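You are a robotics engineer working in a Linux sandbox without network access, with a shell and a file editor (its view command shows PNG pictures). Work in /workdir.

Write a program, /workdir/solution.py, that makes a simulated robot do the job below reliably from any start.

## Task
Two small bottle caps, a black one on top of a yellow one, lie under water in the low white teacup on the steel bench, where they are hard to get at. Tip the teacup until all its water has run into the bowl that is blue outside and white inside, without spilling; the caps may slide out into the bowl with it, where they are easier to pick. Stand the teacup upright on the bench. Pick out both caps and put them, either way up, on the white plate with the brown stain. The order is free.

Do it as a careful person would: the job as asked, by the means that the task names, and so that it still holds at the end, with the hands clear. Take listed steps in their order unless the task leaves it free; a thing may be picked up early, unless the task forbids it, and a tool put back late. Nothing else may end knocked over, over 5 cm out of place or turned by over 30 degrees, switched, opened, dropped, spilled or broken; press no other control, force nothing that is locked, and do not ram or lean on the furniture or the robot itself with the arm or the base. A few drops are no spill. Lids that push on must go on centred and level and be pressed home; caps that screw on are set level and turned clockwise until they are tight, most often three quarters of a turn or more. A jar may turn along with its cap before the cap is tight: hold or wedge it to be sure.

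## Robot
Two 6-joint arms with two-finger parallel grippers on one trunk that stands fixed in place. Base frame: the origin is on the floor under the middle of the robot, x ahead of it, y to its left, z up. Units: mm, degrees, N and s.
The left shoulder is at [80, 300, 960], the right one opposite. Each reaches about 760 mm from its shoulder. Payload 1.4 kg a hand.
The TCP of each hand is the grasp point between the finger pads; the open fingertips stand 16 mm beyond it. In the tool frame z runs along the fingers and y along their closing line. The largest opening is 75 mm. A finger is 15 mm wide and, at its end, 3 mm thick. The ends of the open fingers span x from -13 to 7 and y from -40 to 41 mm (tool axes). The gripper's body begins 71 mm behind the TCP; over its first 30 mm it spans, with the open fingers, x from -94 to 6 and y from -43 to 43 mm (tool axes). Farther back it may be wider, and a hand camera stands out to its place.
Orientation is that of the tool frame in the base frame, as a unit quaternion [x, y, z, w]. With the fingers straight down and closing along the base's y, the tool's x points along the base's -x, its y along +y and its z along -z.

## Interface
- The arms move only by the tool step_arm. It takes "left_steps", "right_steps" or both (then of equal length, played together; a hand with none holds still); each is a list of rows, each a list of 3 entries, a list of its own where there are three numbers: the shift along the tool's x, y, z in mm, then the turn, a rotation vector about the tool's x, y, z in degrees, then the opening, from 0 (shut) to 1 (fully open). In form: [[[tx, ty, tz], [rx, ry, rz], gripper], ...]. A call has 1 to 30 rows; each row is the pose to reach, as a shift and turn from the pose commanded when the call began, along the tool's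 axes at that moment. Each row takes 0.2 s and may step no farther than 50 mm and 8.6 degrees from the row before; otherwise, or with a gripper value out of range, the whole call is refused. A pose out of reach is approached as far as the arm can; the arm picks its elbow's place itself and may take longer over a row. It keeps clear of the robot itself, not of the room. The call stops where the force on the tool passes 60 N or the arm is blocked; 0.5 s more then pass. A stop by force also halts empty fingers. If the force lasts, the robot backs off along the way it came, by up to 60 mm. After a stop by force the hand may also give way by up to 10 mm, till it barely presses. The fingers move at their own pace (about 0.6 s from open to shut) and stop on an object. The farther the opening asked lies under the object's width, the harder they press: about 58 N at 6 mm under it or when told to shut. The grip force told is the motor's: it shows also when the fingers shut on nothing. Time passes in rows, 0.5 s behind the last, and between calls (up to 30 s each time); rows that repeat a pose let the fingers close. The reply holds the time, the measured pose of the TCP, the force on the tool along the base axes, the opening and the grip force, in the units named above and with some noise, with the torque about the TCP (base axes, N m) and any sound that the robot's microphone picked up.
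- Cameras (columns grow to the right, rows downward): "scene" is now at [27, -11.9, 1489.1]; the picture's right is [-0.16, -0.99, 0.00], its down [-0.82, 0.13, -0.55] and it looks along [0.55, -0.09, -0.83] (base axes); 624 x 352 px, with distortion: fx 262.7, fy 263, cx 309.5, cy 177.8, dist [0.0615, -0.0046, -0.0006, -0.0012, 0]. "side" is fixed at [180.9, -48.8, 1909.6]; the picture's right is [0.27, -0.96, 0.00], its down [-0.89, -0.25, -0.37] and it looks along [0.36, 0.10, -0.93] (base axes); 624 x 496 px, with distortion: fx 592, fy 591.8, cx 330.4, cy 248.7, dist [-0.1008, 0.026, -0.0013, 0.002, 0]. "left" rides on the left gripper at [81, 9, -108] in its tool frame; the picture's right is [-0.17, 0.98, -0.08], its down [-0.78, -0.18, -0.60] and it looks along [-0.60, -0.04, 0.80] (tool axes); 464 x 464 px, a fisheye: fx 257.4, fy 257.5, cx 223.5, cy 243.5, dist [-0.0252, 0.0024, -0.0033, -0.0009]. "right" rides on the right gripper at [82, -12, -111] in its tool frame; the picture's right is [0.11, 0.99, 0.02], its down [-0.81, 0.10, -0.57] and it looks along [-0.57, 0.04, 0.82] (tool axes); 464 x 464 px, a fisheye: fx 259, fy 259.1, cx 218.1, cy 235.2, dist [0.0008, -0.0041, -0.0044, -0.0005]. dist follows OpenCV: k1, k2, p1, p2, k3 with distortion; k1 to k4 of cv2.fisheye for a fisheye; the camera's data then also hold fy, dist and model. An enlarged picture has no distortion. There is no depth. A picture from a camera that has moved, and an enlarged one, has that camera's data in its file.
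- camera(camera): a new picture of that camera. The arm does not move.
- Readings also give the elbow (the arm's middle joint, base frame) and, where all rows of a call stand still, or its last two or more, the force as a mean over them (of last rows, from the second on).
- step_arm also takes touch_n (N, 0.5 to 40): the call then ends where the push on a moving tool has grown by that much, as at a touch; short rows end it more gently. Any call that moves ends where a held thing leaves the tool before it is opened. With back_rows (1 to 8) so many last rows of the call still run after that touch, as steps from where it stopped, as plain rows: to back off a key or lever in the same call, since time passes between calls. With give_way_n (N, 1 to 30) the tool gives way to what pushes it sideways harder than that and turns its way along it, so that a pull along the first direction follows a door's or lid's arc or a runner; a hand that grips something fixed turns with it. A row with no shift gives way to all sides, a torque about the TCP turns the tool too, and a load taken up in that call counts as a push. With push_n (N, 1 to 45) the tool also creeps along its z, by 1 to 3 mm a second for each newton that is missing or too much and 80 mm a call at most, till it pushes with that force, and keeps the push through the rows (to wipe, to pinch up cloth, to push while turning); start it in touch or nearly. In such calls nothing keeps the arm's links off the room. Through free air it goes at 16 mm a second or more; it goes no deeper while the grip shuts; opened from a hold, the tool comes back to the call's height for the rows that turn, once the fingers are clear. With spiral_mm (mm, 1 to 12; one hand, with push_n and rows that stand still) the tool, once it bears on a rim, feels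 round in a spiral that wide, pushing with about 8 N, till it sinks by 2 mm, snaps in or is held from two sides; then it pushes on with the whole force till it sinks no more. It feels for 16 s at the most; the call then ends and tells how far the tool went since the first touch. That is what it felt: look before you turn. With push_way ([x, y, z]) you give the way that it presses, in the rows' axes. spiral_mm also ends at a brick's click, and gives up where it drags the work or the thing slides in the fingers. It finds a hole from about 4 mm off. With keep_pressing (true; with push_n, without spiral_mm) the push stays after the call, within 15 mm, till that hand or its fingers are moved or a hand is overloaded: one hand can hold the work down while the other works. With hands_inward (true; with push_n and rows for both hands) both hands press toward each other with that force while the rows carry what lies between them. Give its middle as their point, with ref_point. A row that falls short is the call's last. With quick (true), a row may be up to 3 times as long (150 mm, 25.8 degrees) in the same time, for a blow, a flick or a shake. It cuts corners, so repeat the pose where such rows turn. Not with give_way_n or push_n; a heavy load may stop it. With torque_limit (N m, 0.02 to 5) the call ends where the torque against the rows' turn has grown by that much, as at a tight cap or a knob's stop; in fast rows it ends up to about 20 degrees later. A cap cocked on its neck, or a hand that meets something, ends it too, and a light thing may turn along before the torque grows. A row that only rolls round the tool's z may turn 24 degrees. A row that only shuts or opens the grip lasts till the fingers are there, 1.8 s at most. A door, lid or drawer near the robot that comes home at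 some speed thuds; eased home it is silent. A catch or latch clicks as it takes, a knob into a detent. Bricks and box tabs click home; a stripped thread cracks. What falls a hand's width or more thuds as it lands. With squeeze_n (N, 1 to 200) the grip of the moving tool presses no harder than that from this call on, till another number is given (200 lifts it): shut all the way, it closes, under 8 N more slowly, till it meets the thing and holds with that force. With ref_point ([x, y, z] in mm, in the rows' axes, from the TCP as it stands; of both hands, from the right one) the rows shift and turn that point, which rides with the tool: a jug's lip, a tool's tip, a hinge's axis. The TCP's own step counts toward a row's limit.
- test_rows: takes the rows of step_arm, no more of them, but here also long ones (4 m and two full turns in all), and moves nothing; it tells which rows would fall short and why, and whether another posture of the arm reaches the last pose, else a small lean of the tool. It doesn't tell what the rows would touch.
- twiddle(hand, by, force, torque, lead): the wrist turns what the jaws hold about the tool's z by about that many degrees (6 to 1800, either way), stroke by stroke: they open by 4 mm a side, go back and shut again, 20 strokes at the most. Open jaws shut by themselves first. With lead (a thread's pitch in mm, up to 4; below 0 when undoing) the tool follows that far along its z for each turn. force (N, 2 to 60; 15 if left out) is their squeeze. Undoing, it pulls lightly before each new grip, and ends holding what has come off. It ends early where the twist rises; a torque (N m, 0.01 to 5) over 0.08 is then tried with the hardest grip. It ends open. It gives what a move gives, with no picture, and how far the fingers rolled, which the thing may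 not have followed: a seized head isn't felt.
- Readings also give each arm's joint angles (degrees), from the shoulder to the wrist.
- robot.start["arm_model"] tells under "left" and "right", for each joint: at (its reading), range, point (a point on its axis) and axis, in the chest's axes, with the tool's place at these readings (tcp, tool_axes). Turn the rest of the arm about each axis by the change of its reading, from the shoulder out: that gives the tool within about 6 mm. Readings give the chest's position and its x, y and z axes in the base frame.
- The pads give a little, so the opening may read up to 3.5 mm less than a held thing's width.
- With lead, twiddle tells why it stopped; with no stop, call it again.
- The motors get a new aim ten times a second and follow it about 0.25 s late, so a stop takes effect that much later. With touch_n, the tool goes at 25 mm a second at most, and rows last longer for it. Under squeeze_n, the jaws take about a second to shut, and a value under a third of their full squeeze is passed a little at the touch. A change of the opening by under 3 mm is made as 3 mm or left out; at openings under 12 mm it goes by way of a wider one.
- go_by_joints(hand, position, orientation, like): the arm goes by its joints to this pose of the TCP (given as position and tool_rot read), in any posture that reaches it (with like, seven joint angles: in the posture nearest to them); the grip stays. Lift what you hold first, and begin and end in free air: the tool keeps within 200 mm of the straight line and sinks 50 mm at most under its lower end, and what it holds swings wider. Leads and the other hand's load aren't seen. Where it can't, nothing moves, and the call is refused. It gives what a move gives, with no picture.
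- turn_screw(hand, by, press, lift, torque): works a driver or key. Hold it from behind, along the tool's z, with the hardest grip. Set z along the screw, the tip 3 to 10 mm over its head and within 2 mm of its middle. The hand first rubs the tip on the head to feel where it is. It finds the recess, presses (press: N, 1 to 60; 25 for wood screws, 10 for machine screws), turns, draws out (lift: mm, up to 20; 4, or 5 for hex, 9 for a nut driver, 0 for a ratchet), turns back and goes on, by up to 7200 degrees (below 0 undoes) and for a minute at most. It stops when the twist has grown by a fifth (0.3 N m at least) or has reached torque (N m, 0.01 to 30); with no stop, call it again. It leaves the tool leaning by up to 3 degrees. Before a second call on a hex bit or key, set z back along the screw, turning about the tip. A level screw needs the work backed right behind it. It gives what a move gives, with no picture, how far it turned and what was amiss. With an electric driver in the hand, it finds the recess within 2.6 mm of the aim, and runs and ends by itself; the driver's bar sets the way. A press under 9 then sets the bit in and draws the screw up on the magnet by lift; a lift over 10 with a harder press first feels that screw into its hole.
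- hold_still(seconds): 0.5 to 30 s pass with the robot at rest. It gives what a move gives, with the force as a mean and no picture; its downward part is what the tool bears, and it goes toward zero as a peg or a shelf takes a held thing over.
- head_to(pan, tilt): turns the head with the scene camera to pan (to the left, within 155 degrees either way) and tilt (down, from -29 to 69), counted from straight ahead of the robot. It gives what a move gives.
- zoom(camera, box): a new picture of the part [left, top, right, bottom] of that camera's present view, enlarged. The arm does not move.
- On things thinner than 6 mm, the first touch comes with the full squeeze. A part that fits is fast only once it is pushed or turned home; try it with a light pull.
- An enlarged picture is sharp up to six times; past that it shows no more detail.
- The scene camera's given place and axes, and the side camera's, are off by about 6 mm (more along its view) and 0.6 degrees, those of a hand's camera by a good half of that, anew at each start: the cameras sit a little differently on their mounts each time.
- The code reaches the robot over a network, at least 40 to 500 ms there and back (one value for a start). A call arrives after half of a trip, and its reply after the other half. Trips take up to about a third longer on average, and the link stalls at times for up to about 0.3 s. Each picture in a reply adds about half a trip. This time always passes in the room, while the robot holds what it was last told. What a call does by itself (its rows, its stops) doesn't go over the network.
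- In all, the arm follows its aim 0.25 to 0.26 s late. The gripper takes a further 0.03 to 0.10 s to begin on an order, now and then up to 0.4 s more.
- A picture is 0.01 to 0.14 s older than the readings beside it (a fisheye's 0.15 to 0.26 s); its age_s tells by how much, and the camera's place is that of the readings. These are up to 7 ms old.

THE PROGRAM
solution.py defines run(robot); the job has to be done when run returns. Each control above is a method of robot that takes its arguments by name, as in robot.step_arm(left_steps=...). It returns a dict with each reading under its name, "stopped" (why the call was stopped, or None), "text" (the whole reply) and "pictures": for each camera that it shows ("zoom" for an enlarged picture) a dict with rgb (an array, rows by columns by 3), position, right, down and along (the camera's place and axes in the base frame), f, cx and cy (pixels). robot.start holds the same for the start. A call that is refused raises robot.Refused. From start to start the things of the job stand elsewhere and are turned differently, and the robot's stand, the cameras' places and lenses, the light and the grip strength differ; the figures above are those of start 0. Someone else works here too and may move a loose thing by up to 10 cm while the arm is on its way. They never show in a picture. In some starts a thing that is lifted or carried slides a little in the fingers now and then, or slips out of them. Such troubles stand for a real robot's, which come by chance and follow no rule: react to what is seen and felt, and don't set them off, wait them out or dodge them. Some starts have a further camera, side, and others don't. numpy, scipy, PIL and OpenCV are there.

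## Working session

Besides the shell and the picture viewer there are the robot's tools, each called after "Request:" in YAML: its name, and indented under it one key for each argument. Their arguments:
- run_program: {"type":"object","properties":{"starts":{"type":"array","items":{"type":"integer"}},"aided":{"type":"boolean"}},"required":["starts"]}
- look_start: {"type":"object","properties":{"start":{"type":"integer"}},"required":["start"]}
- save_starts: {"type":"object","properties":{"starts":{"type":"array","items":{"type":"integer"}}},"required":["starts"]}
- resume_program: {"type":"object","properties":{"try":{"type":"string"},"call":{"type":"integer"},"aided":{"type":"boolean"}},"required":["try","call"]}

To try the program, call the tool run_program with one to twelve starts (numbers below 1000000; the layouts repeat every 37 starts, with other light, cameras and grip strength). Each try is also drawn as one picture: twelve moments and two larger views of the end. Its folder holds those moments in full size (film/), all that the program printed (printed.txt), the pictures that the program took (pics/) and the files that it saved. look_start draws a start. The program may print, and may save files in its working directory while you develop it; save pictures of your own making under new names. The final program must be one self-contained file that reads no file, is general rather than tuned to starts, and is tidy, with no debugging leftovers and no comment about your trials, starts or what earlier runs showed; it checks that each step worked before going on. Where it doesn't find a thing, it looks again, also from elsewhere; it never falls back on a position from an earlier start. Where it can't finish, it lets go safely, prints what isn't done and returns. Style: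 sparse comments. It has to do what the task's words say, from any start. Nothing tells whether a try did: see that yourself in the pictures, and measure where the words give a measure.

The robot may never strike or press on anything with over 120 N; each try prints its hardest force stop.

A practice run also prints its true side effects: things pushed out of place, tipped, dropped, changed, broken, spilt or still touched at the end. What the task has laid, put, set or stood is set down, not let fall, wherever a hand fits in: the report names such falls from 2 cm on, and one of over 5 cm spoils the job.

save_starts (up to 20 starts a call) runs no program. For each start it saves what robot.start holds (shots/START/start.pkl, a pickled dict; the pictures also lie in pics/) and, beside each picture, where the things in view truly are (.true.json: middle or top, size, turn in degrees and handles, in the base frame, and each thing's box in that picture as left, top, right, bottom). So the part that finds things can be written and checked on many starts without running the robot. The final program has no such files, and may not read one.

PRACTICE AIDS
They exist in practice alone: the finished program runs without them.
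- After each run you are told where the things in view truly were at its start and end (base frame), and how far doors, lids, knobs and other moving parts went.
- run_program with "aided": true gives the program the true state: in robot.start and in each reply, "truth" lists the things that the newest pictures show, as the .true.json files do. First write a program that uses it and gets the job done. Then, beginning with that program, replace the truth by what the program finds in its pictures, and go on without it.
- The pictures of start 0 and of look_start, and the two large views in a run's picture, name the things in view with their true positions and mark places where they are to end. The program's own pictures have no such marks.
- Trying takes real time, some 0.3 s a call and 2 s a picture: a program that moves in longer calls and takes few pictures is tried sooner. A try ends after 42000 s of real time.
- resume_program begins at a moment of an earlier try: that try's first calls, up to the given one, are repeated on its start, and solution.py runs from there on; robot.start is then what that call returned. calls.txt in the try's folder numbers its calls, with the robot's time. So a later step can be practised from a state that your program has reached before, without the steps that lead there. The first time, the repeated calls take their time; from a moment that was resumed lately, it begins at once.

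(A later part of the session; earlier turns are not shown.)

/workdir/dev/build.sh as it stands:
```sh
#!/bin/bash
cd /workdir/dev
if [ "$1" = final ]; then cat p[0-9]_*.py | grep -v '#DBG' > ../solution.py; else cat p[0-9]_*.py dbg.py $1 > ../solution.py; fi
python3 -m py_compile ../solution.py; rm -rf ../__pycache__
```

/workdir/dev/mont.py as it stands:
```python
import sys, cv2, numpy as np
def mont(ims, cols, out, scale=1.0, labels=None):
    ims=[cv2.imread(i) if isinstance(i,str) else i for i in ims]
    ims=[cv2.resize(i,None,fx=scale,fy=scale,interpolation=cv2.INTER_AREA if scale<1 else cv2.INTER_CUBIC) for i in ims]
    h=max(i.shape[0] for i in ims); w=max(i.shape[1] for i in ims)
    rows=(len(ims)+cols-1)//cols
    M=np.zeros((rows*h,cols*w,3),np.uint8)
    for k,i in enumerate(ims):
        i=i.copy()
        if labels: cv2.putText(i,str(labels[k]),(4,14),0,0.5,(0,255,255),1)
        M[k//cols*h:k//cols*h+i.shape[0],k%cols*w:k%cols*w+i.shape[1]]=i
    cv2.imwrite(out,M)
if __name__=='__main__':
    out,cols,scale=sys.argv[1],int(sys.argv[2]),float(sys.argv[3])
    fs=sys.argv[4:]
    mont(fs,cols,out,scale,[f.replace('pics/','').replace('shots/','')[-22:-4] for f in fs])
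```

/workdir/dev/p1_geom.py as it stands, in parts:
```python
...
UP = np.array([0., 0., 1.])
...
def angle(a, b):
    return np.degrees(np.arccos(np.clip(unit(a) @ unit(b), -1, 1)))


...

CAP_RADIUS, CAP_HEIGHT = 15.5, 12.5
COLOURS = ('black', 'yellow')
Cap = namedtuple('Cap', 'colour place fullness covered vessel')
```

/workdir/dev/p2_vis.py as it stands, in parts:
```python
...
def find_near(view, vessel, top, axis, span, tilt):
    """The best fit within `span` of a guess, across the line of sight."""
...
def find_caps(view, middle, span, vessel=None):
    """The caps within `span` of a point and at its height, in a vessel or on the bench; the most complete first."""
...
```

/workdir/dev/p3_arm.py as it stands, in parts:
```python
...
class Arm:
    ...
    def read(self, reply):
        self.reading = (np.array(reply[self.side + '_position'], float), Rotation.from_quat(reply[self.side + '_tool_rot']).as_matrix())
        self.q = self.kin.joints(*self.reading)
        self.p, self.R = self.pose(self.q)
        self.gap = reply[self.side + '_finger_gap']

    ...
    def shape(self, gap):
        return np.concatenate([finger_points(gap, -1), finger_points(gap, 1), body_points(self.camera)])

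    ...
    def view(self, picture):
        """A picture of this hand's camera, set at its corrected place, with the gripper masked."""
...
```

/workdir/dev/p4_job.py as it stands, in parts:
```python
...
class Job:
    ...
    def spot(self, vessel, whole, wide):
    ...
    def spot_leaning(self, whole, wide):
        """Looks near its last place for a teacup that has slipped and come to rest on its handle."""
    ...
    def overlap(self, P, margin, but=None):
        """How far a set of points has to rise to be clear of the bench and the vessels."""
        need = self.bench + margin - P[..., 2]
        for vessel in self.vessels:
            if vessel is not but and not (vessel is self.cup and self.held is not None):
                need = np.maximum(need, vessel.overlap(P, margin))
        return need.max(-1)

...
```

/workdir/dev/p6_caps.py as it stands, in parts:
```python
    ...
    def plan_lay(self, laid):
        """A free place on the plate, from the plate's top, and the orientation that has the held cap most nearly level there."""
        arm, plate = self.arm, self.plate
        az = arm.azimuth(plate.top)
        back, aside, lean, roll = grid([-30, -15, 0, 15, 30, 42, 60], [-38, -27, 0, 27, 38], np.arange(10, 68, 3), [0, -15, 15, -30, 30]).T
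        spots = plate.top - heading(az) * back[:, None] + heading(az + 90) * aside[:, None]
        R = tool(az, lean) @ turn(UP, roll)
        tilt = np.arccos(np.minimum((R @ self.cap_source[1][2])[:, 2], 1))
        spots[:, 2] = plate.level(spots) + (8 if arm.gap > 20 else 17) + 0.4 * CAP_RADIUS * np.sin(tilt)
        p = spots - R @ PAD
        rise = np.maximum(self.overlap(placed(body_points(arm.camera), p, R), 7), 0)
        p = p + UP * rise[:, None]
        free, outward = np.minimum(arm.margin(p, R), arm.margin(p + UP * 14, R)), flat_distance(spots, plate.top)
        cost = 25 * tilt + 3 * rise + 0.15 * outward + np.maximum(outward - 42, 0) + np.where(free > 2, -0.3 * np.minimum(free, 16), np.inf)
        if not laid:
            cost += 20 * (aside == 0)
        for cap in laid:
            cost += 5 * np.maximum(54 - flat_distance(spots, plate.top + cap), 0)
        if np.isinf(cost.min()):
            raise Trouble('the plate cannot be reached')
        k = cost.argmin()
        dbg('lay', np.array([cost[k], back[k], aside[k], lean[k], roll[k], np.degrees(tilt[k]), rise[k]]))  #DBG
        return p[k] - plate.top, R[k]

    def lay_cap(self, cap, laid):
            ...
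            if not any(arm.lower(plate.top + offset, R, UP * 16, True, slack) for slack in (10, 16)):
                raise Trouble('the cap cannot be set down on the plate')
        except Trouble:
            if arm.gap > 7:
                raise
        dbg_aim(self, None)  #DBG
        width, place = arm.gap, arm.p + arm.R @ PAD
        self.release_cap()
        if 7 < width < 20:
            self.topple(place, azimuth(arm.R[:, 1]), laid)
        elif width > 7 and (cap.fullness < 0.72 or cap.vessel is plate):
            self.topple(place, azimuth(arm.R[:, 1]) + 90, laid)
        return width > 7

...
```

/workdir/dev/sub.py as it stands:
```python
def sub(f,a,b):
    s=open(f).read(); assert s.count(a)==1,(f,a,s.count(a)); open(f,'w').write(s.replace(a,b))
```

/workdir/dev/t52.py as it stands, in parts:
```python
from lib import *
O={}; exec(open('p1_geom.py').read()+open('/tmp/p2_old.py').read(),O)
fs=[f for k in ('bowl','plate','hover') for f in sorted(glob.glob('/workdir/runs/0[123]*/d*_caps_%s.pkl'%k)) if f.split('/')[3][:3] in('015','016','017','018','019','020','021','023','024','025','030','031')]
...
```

View /tmp/m.png

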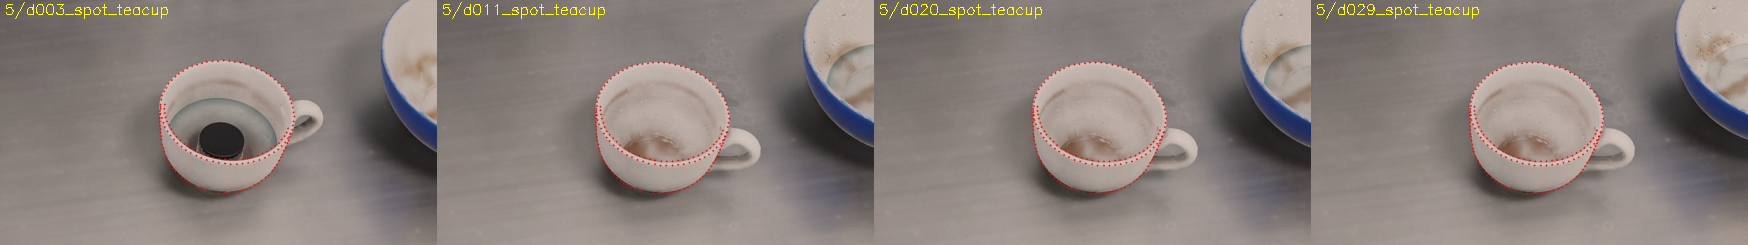

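```bash
cd /workdir && grep mount runs/032_start215/log.txt; python3 dev/mont.py /tmp/m.png 4 1.0 runs/032_start215/d00[567]*.jpg runs/032_start215/d010*.jpg runs/032_start216/d00[567]*.jpg runs/032_start216/d010*.jpg
```

```text
mount right 0.83 [-1.8 -1.5 -0. ]
mount left 0.92 [-2.6 -1.   4.2]
```

View /tmp/m.png

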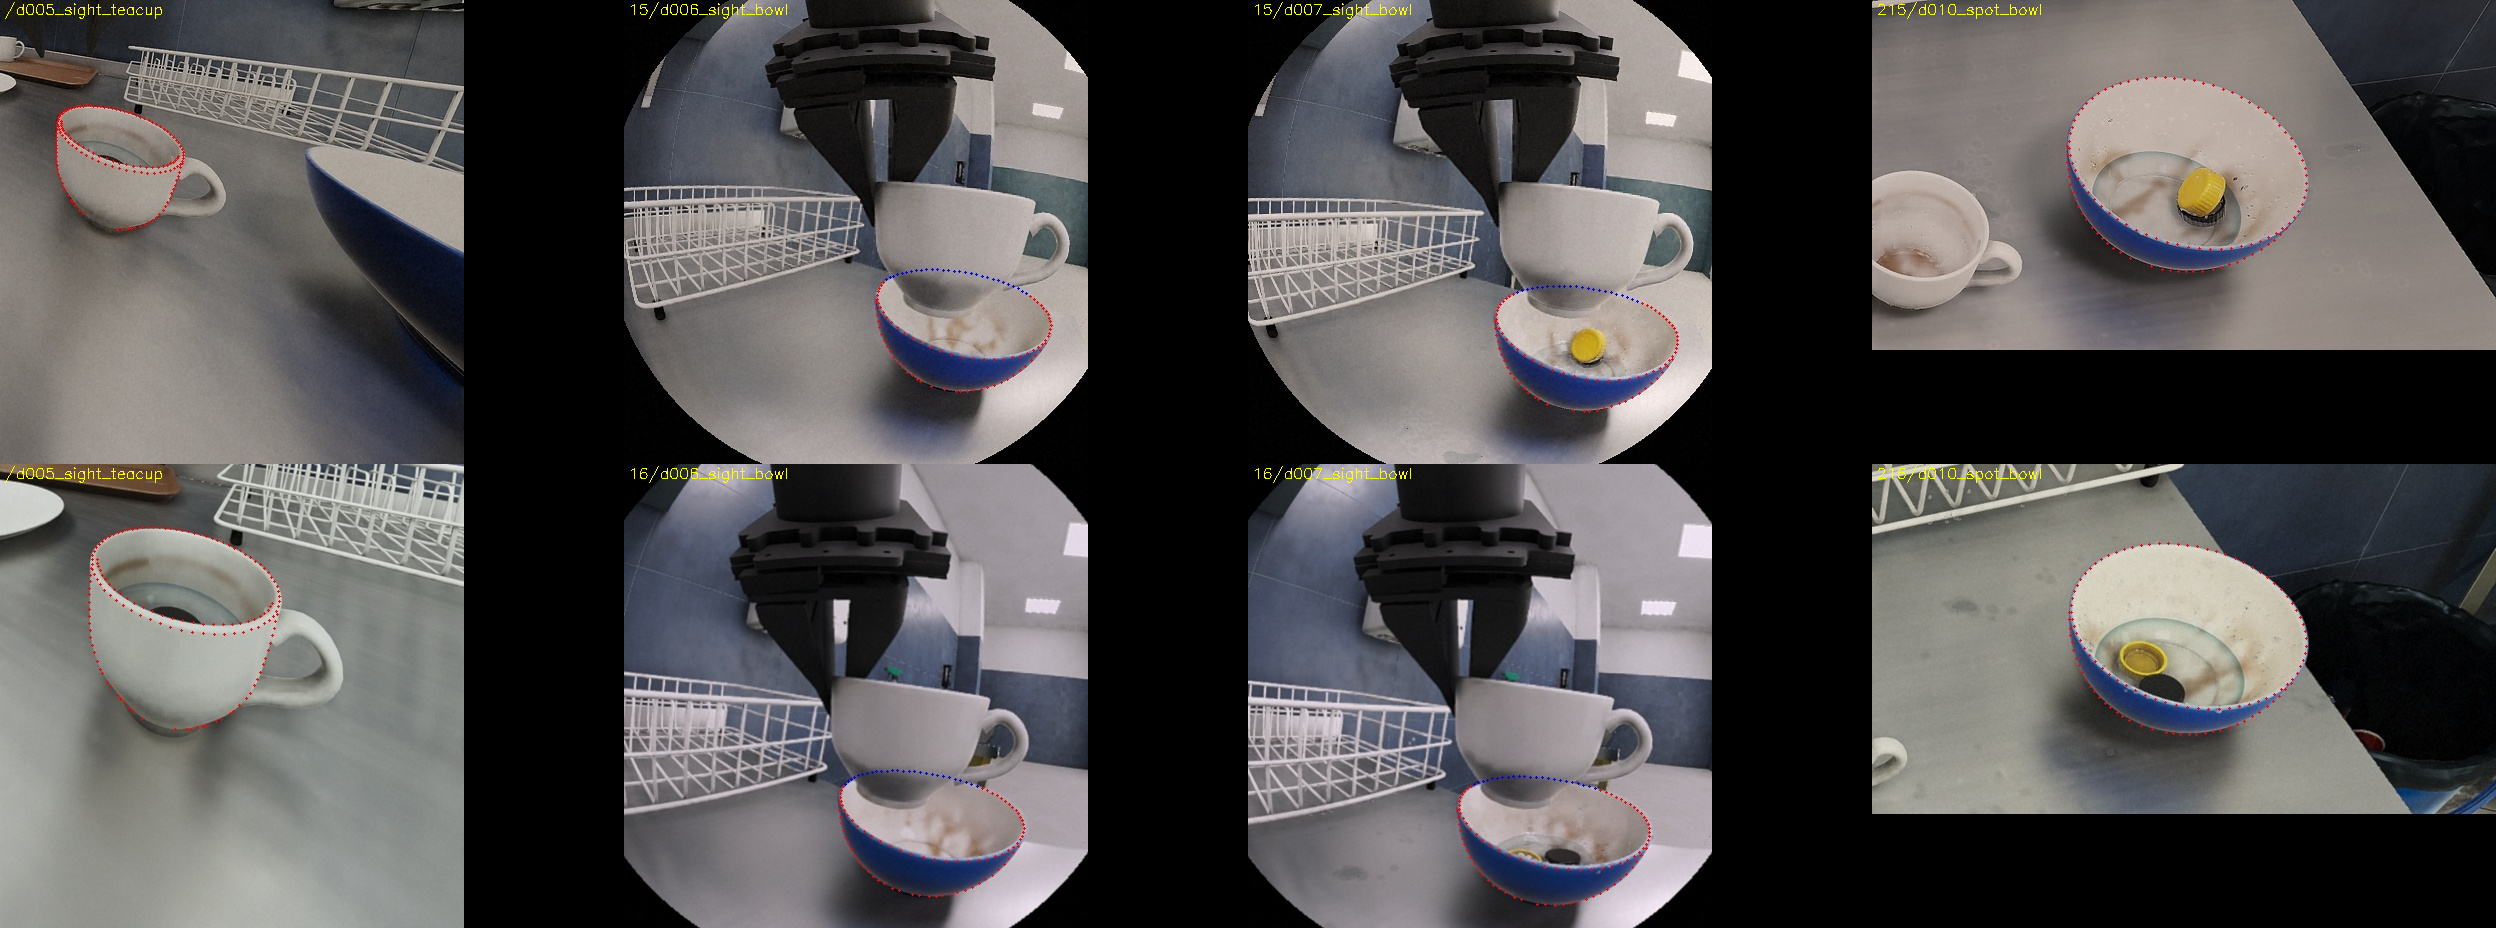

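```bash
cd /workdir && ls runs/032_start216/pics | head -40 | tr '\n' ' '; grep -n 'head_to' runs/032_start216/calls.txt | tr '\n' ' '
```

```text
000_left.json 000_left.png 000_right.json 000_right.png 000_scene.json 000_scene.png 000_side.json 000_side.png 005_scene.json 005_scene.png 006_zoom.json 006_zoom.png 007_zoom.json 007_zoom.png 008_zoom.json 008_zoom.png 009_zoom.json 009_zoom.png 012_right.json 012_right.png 014_right.json 014_right.png 015_zoom.json 015_zoom.png 024_right.json 024_right.png 036_right.json 036_right.png 038_scene.json 038_scene.png 039_zoom.json 039_zoom.png 040_zoom.json 040_zoom.png 051_scene.json 051_scene.png 052_zoom.json 052_zoom.png 053_zoom.json 053_zoom.png 3:3 9.8 s head_to 28:28 67.5 s head_to 38:38 92.0 s head_to 63:63 147.1 s head_to 87:87 201.3 s head_to 
```

```bash
cd /workdir && cat > dev/t55.py <<'E'
import glob,cv2,numpy as np,sys
T=[]
for d in sorted(glob.glob(sys.argv[1]))[:12]:
    sc=sorted(glob.glob(d+'/pics/*_scene.png'))[1:]
    z=lambda f:cv2.imread('%s/pics/%03d_zoom.png'%(d,int(f.split('/')[-1][:3])+1)).astype(np.float32)
    a,b=z(sc[0]),z(sc[2])
    D=cv2.GaussianBlur(np.log(b.mean(2)+10)-np.log(a.mean(2)+10),(0,0),1.0); D-=np.median(D)
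    im=np.clip(128+D*900,0,255).astype(np.uint8); cv2.putText(im,d[5:],(3,14),0,.5,255); T.append(im)
while len(T)%3: T.append(T[0]*0)
cv2.imwrite('/tmp/m.png',np.vstack([np.hstack(T[i:i+3]) for i in range(0,len(T),3)]))
E
python3 dev/t55.py 'runs/032_*'
```

```text
(no output)
```

View /tmp/m.png

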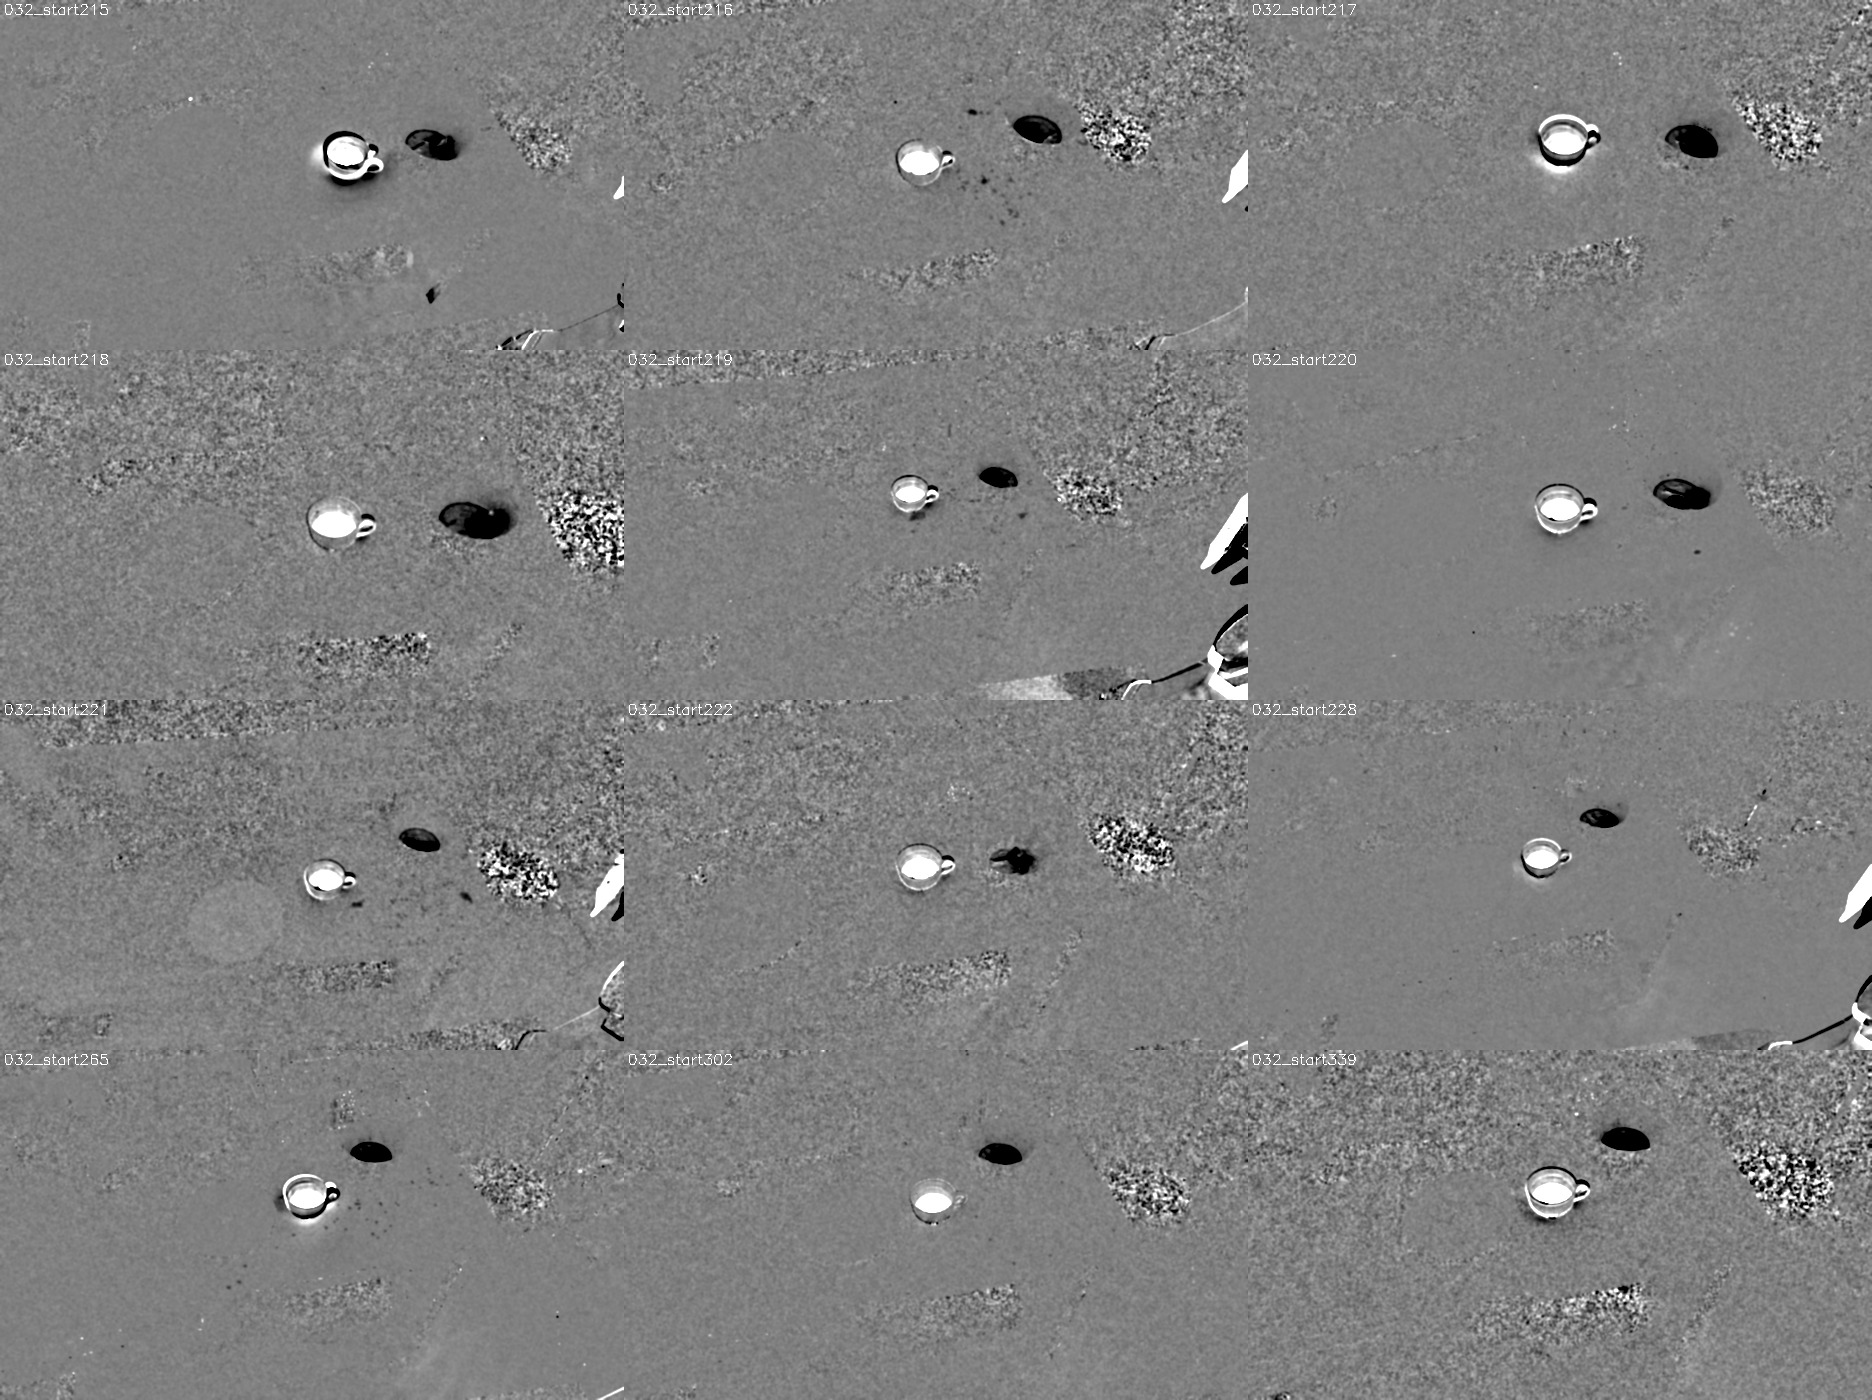

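```bash
cd /workdir && ls runs/*/d*lean_teacup.jpg; python3 dev/mont.py /tmp/m.png 3 0.9 runs/030_start147/d003*.jpg runs/030_start147/d011*.jpg $(ls runs/022*/d*lean_teacup.jpg | head -1)
```

```text
runs/022_start114/d006_lean_teacup.jpg
runs/030_start147/d011_lean_teacup.jpg
runs/030_start147/d015_lean_teacup.jpg
runs/030_start147/d018_lean_teacup.jpg
runs/030_start147/d022_lean_teacup.jpg
```

View /tmp/m.png

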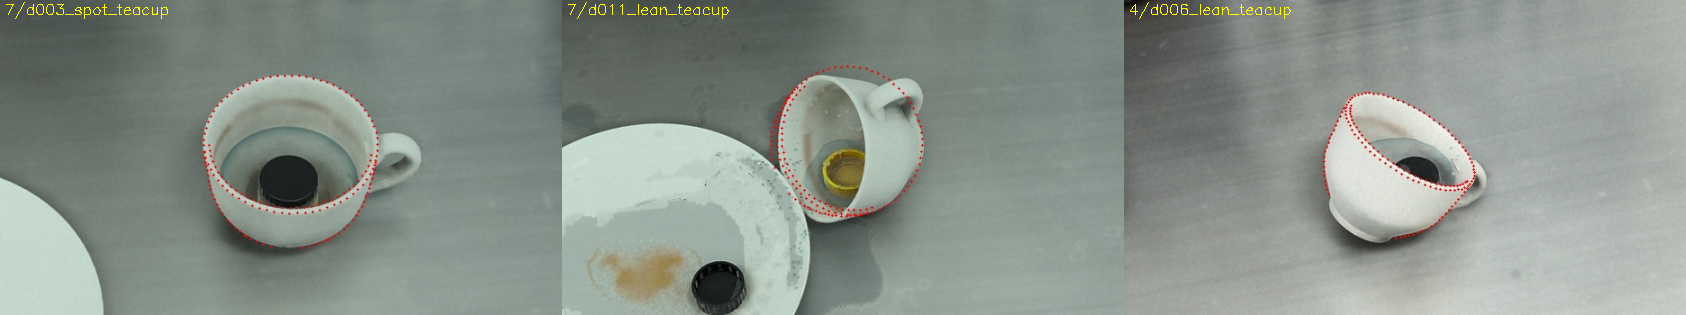

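```bash
cd /workdir/dev && ./build.sh final && cd .. && wc solution.py && awk 'length>128{print FILENAME":"FNR": "length": "$0}' dev/p[0-9]_*.py | grep -v '#DBG'; python3 -m pyflakes solution.py 2>&1 | head; grep -n '#' solution.py
```

```text
 1239  7863 60850 solution.py
dev/p3_arm.py:80: 136:         self.reading = (np.array(reply[self.side + '_position'], float), Rotation.from_quat(reply[self.side + '_tool_rot']).as_matrix())
dev/p3_arm.py:123: 133:         """Fits the joints' offsets so that all vessels seen so far stand upright at their surveyed places; gives `top` corrected."""
dev/p4_job.py:49: 129:             vessels = [v for v in vessels if not (self.spot(v, whole, wide) or v is self.cup and self.spot_leaning(whole, wide))]
dev/p4_job.py:101: 136:             share, top, axis = find_near(view, vessel, guess, vessel.axis, slack, 4 if angle(view.p - guess, vessel.axis) > 18 else 0.4)
dev/p4_job.py:127: 133:         back, high, lean, roll = grid(np.arange(0, 301, 20), np.arange(205, 326, 20), np.arange(0, 71, 7), [0, -75, 75, -105, 105]).T
dev/p6_caps.py:16: 131:             rise = np.maximum(self.overlap(hand + UP * np.interp(shape[:, 2:], [-100, -80, -25, -10, 5], [0, 6, 11, 6, 10]), 6), 0)
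dev/p6_caps.py:74: 132:         return shift + moved - along * (moved @ along) * (1 if vessel is self.bowl else 0.4) if np.linalg.norm(moved) < 25 else None
dev/p6_caps.py:77: 129:         """A free place on the plate, from the plate's top, and the orientation that has the held cap most nearly level there."""
dev/p6_caps.py:80: 139:         back, aside, lean, roll = grid([-30, -15, 0, 15, 30, 42, 60], [-38, -27, 0, 27, 38], np.arange(10, 68, 3), [0, -15, 15, -30, 30]).T
dev/p6_caps.py:89: 140:         cost = 25 * tilt + 3 * rise + 0.15 * outward + np.maximum(outward - 42, 0) + np.where(free > 2, -0.3 * np.minimum(free, 16), np.inf)
dev/p6_caps.py:179: 129:             new = [cap for cap in find_caps(view, np.r_[middle[:2], level], span) if cap.colour in colours and cap.fullness > 0.4
python3.13: No module named pyflakes
17:# ---------------------------------------------------------------- geometry
96:# ---------------------------------------------------------------- things
159:# ---------------------------------------------------------------- pictures
406:        # The stricter levels shed the shadows that lie beside a cap in a vessel.
435:# ---------------------------------------------------------------- arms
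493:# Degrees by which each joint usually trails its command, falling and rising.
642:# ---------------------------------------------------------------- the job
654:    # ------------------------------------------------------------ looking
783:    # ------------------------------------------------------------ moving about
820:    # ------------------------------------------------------------ the teacup
978:    # ------------------------------------------------------------ the caps
988:        # A cap that lies on the other is taken higher up.
1208:    # ------------------------------------------------------------ the whole
```

```bash
cd /workdir/dev && mkdir -p bak5 && cp p[0-9]_*.py bak5/ && python3 - <<'E'
from sub import sub
sub('p3_arm.py',"""        self.reading = (np.array(reply[self.side + '_position'], float), Rotation.from_quat(reply[self.side + '_tool_rot']).as_matrix())
""","""        self.reading = (np.array(reply[self.side + '_position'], float),
                        Rotation.from_quat(reply[self.side + '_tool_rot']).as_matrix())
""")
sub('p3_arm.py',"so that all vessels seen so far stand upright at their surveyed places; gives `top` corrected.","so that the vessels seen stand upright at their surveyed places; corrects `top`.")
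sub('p4_job.py',"""            vessels = [v for v in vessels if not (self.spot(v, whole, wide) or v is self.cup and self.spot_leaning(whole, wide))]
""","""            vessels = [v for v in vessels
                       if not (self.spot(v, whole, wide) or (v is self.cup and self.spot_leaning(whole, wide)))]
""")
sub('p4_job.py',"""            share, top, axis = find_near(view, vessel, guess, vessel.axis, slack, 4 if angle(view.p - guess, vessel.axis) > 18 else 0.4)
""","""            overhead = angle(view.p - guess, vessel.axis) < 18
            share, top, axis = find_near(view, vessel, guess, vessel.axis, slack, 0.4 if overhead else 4)
""")
sub('p4_job.py',"""np.arange(205, 326, 20), np.arange(0, 71, 7), [0, -75, 75, -105, 105]).T
""","""np.arange(205, 326, 20), np.arange(0, 71, 7),
                                      [0, -75, 75, -105, 105]).T
""")
sub('p6_caps.py',"""            rise = np.maximum(self.overlap(hand + UP * np.interp(shape[:, 2:], [-100, -80, -25, -10, 5], [0, 6, 11, 6, 10]), 6), 0)
""","""            leeway = np.interp(shape[:, 2:], [-100, -80, -25, -10, 5], [0, 6, 11, 6, 10])
            rise = np.maximum(self.overlap(hand + UP * leeway, 6), 0)
""")
sub('p6_caps.py',"""        return shift + moved - along * (moved @ along) * (1 if vessel is self.bowl else 0.4) if np.linalg.norm(moved) < 25 else None
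""","""        if np.linalg.norm(moved) > 25:
            return None
        return shift + moved - along * (moved @ along) * (1 if vessel is self.bowl else 0.4)
""")
sub('p6_caps.py',"A free place on the plate, from the plate's top, and the orientation that has the held cap most nearly level there.","The pose, from the plate's top, that has the held cap on a free place and as level as can be.")
sub('p6_caps.py',"""np.arange(10, 68, 3), [0, -15, 15, -30, 30]).T
""","""np.arange(10, 68, 3),
                                       [0, -15, 15, -30, 30]).T
""")
sub('p6_caps.py',"""        cost = 25 * tilt + 3 * rise + 0.15 * outward + np.maximum(outward - 42, 0) + np.where(free > 2, -0.3 * np.minimum(free, 16), np.inf)
""","""        cost = (25 * tilt + 3 * rise + 0.15 * outward + np.maximum(outward - 42, 0)
                + np.where(free > 2, -0.3 * np.minimum(free, 16), np.inf))
""")
sub('p6_caps.py',"""            new = [cap for cap in find_caps(view, np.r_[middle[:2], level], span) if cap.colour in colours and cap.fullness > 0.4
""","""            new = [cap for cap in find_caps(view, np.r_[middle[:2], level], span)
                   if cap.colour in colours and cap.fullness > 0.4
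""")
import re
s=open('p6_caps.py').read()
n=len(re.findall(r'(gap|width) ([<>]) 7\b',s)); s=re.sub(r'(gap|width) ([<>]) 7\b',r'\1 \2 EMPTY_GAP',s); s=s.replace('if 7 < width < 20','if EMPTY_GAP < width < EDGE_GAP').replace('arm.gap > 20','arm.gap > EDGE_GAP')
open('p6_caps.py','w').write(s); print(n)
sub('p1_geom.py',"CAP_RADIUS, CAP_HEIGHT = 15.5, 12.5\n","CAP_RADIUS, CAP_HEIGHT = 15.5, 12.5\n# Under these openings the fingers hold no cap, or one that stands on its edge.\nEMPTY_GAP, EDGE_GAP = 7, 20\n")
E
awk 'length>126{print FILENAME":"FNR": "length": "$0}' p[0-9]_*.py | grep -v '#DBG'; ./build.sh
```

```text
7
p2_vis.py:246: 128:     count, groups = cv2.connectedComponents(cv2.dilate(solid(tones['black'] > 1) | solid(tones['yellow'] > 1), np.ones((3, 3))))
p5_cup.py:76: 128:                 cost = (-2 * tilts[n - 1] + 0.7 * rise[cell][:, -1] + 0.3 * rise[cell][:, 8:].mean(1) + 0.5 * np.abs(ends[:, 1])
p6_caps.py:168: 127:         """Pictures of the bench from the head, then from the hands of what the vessels hide, each with the patch to search."""
```

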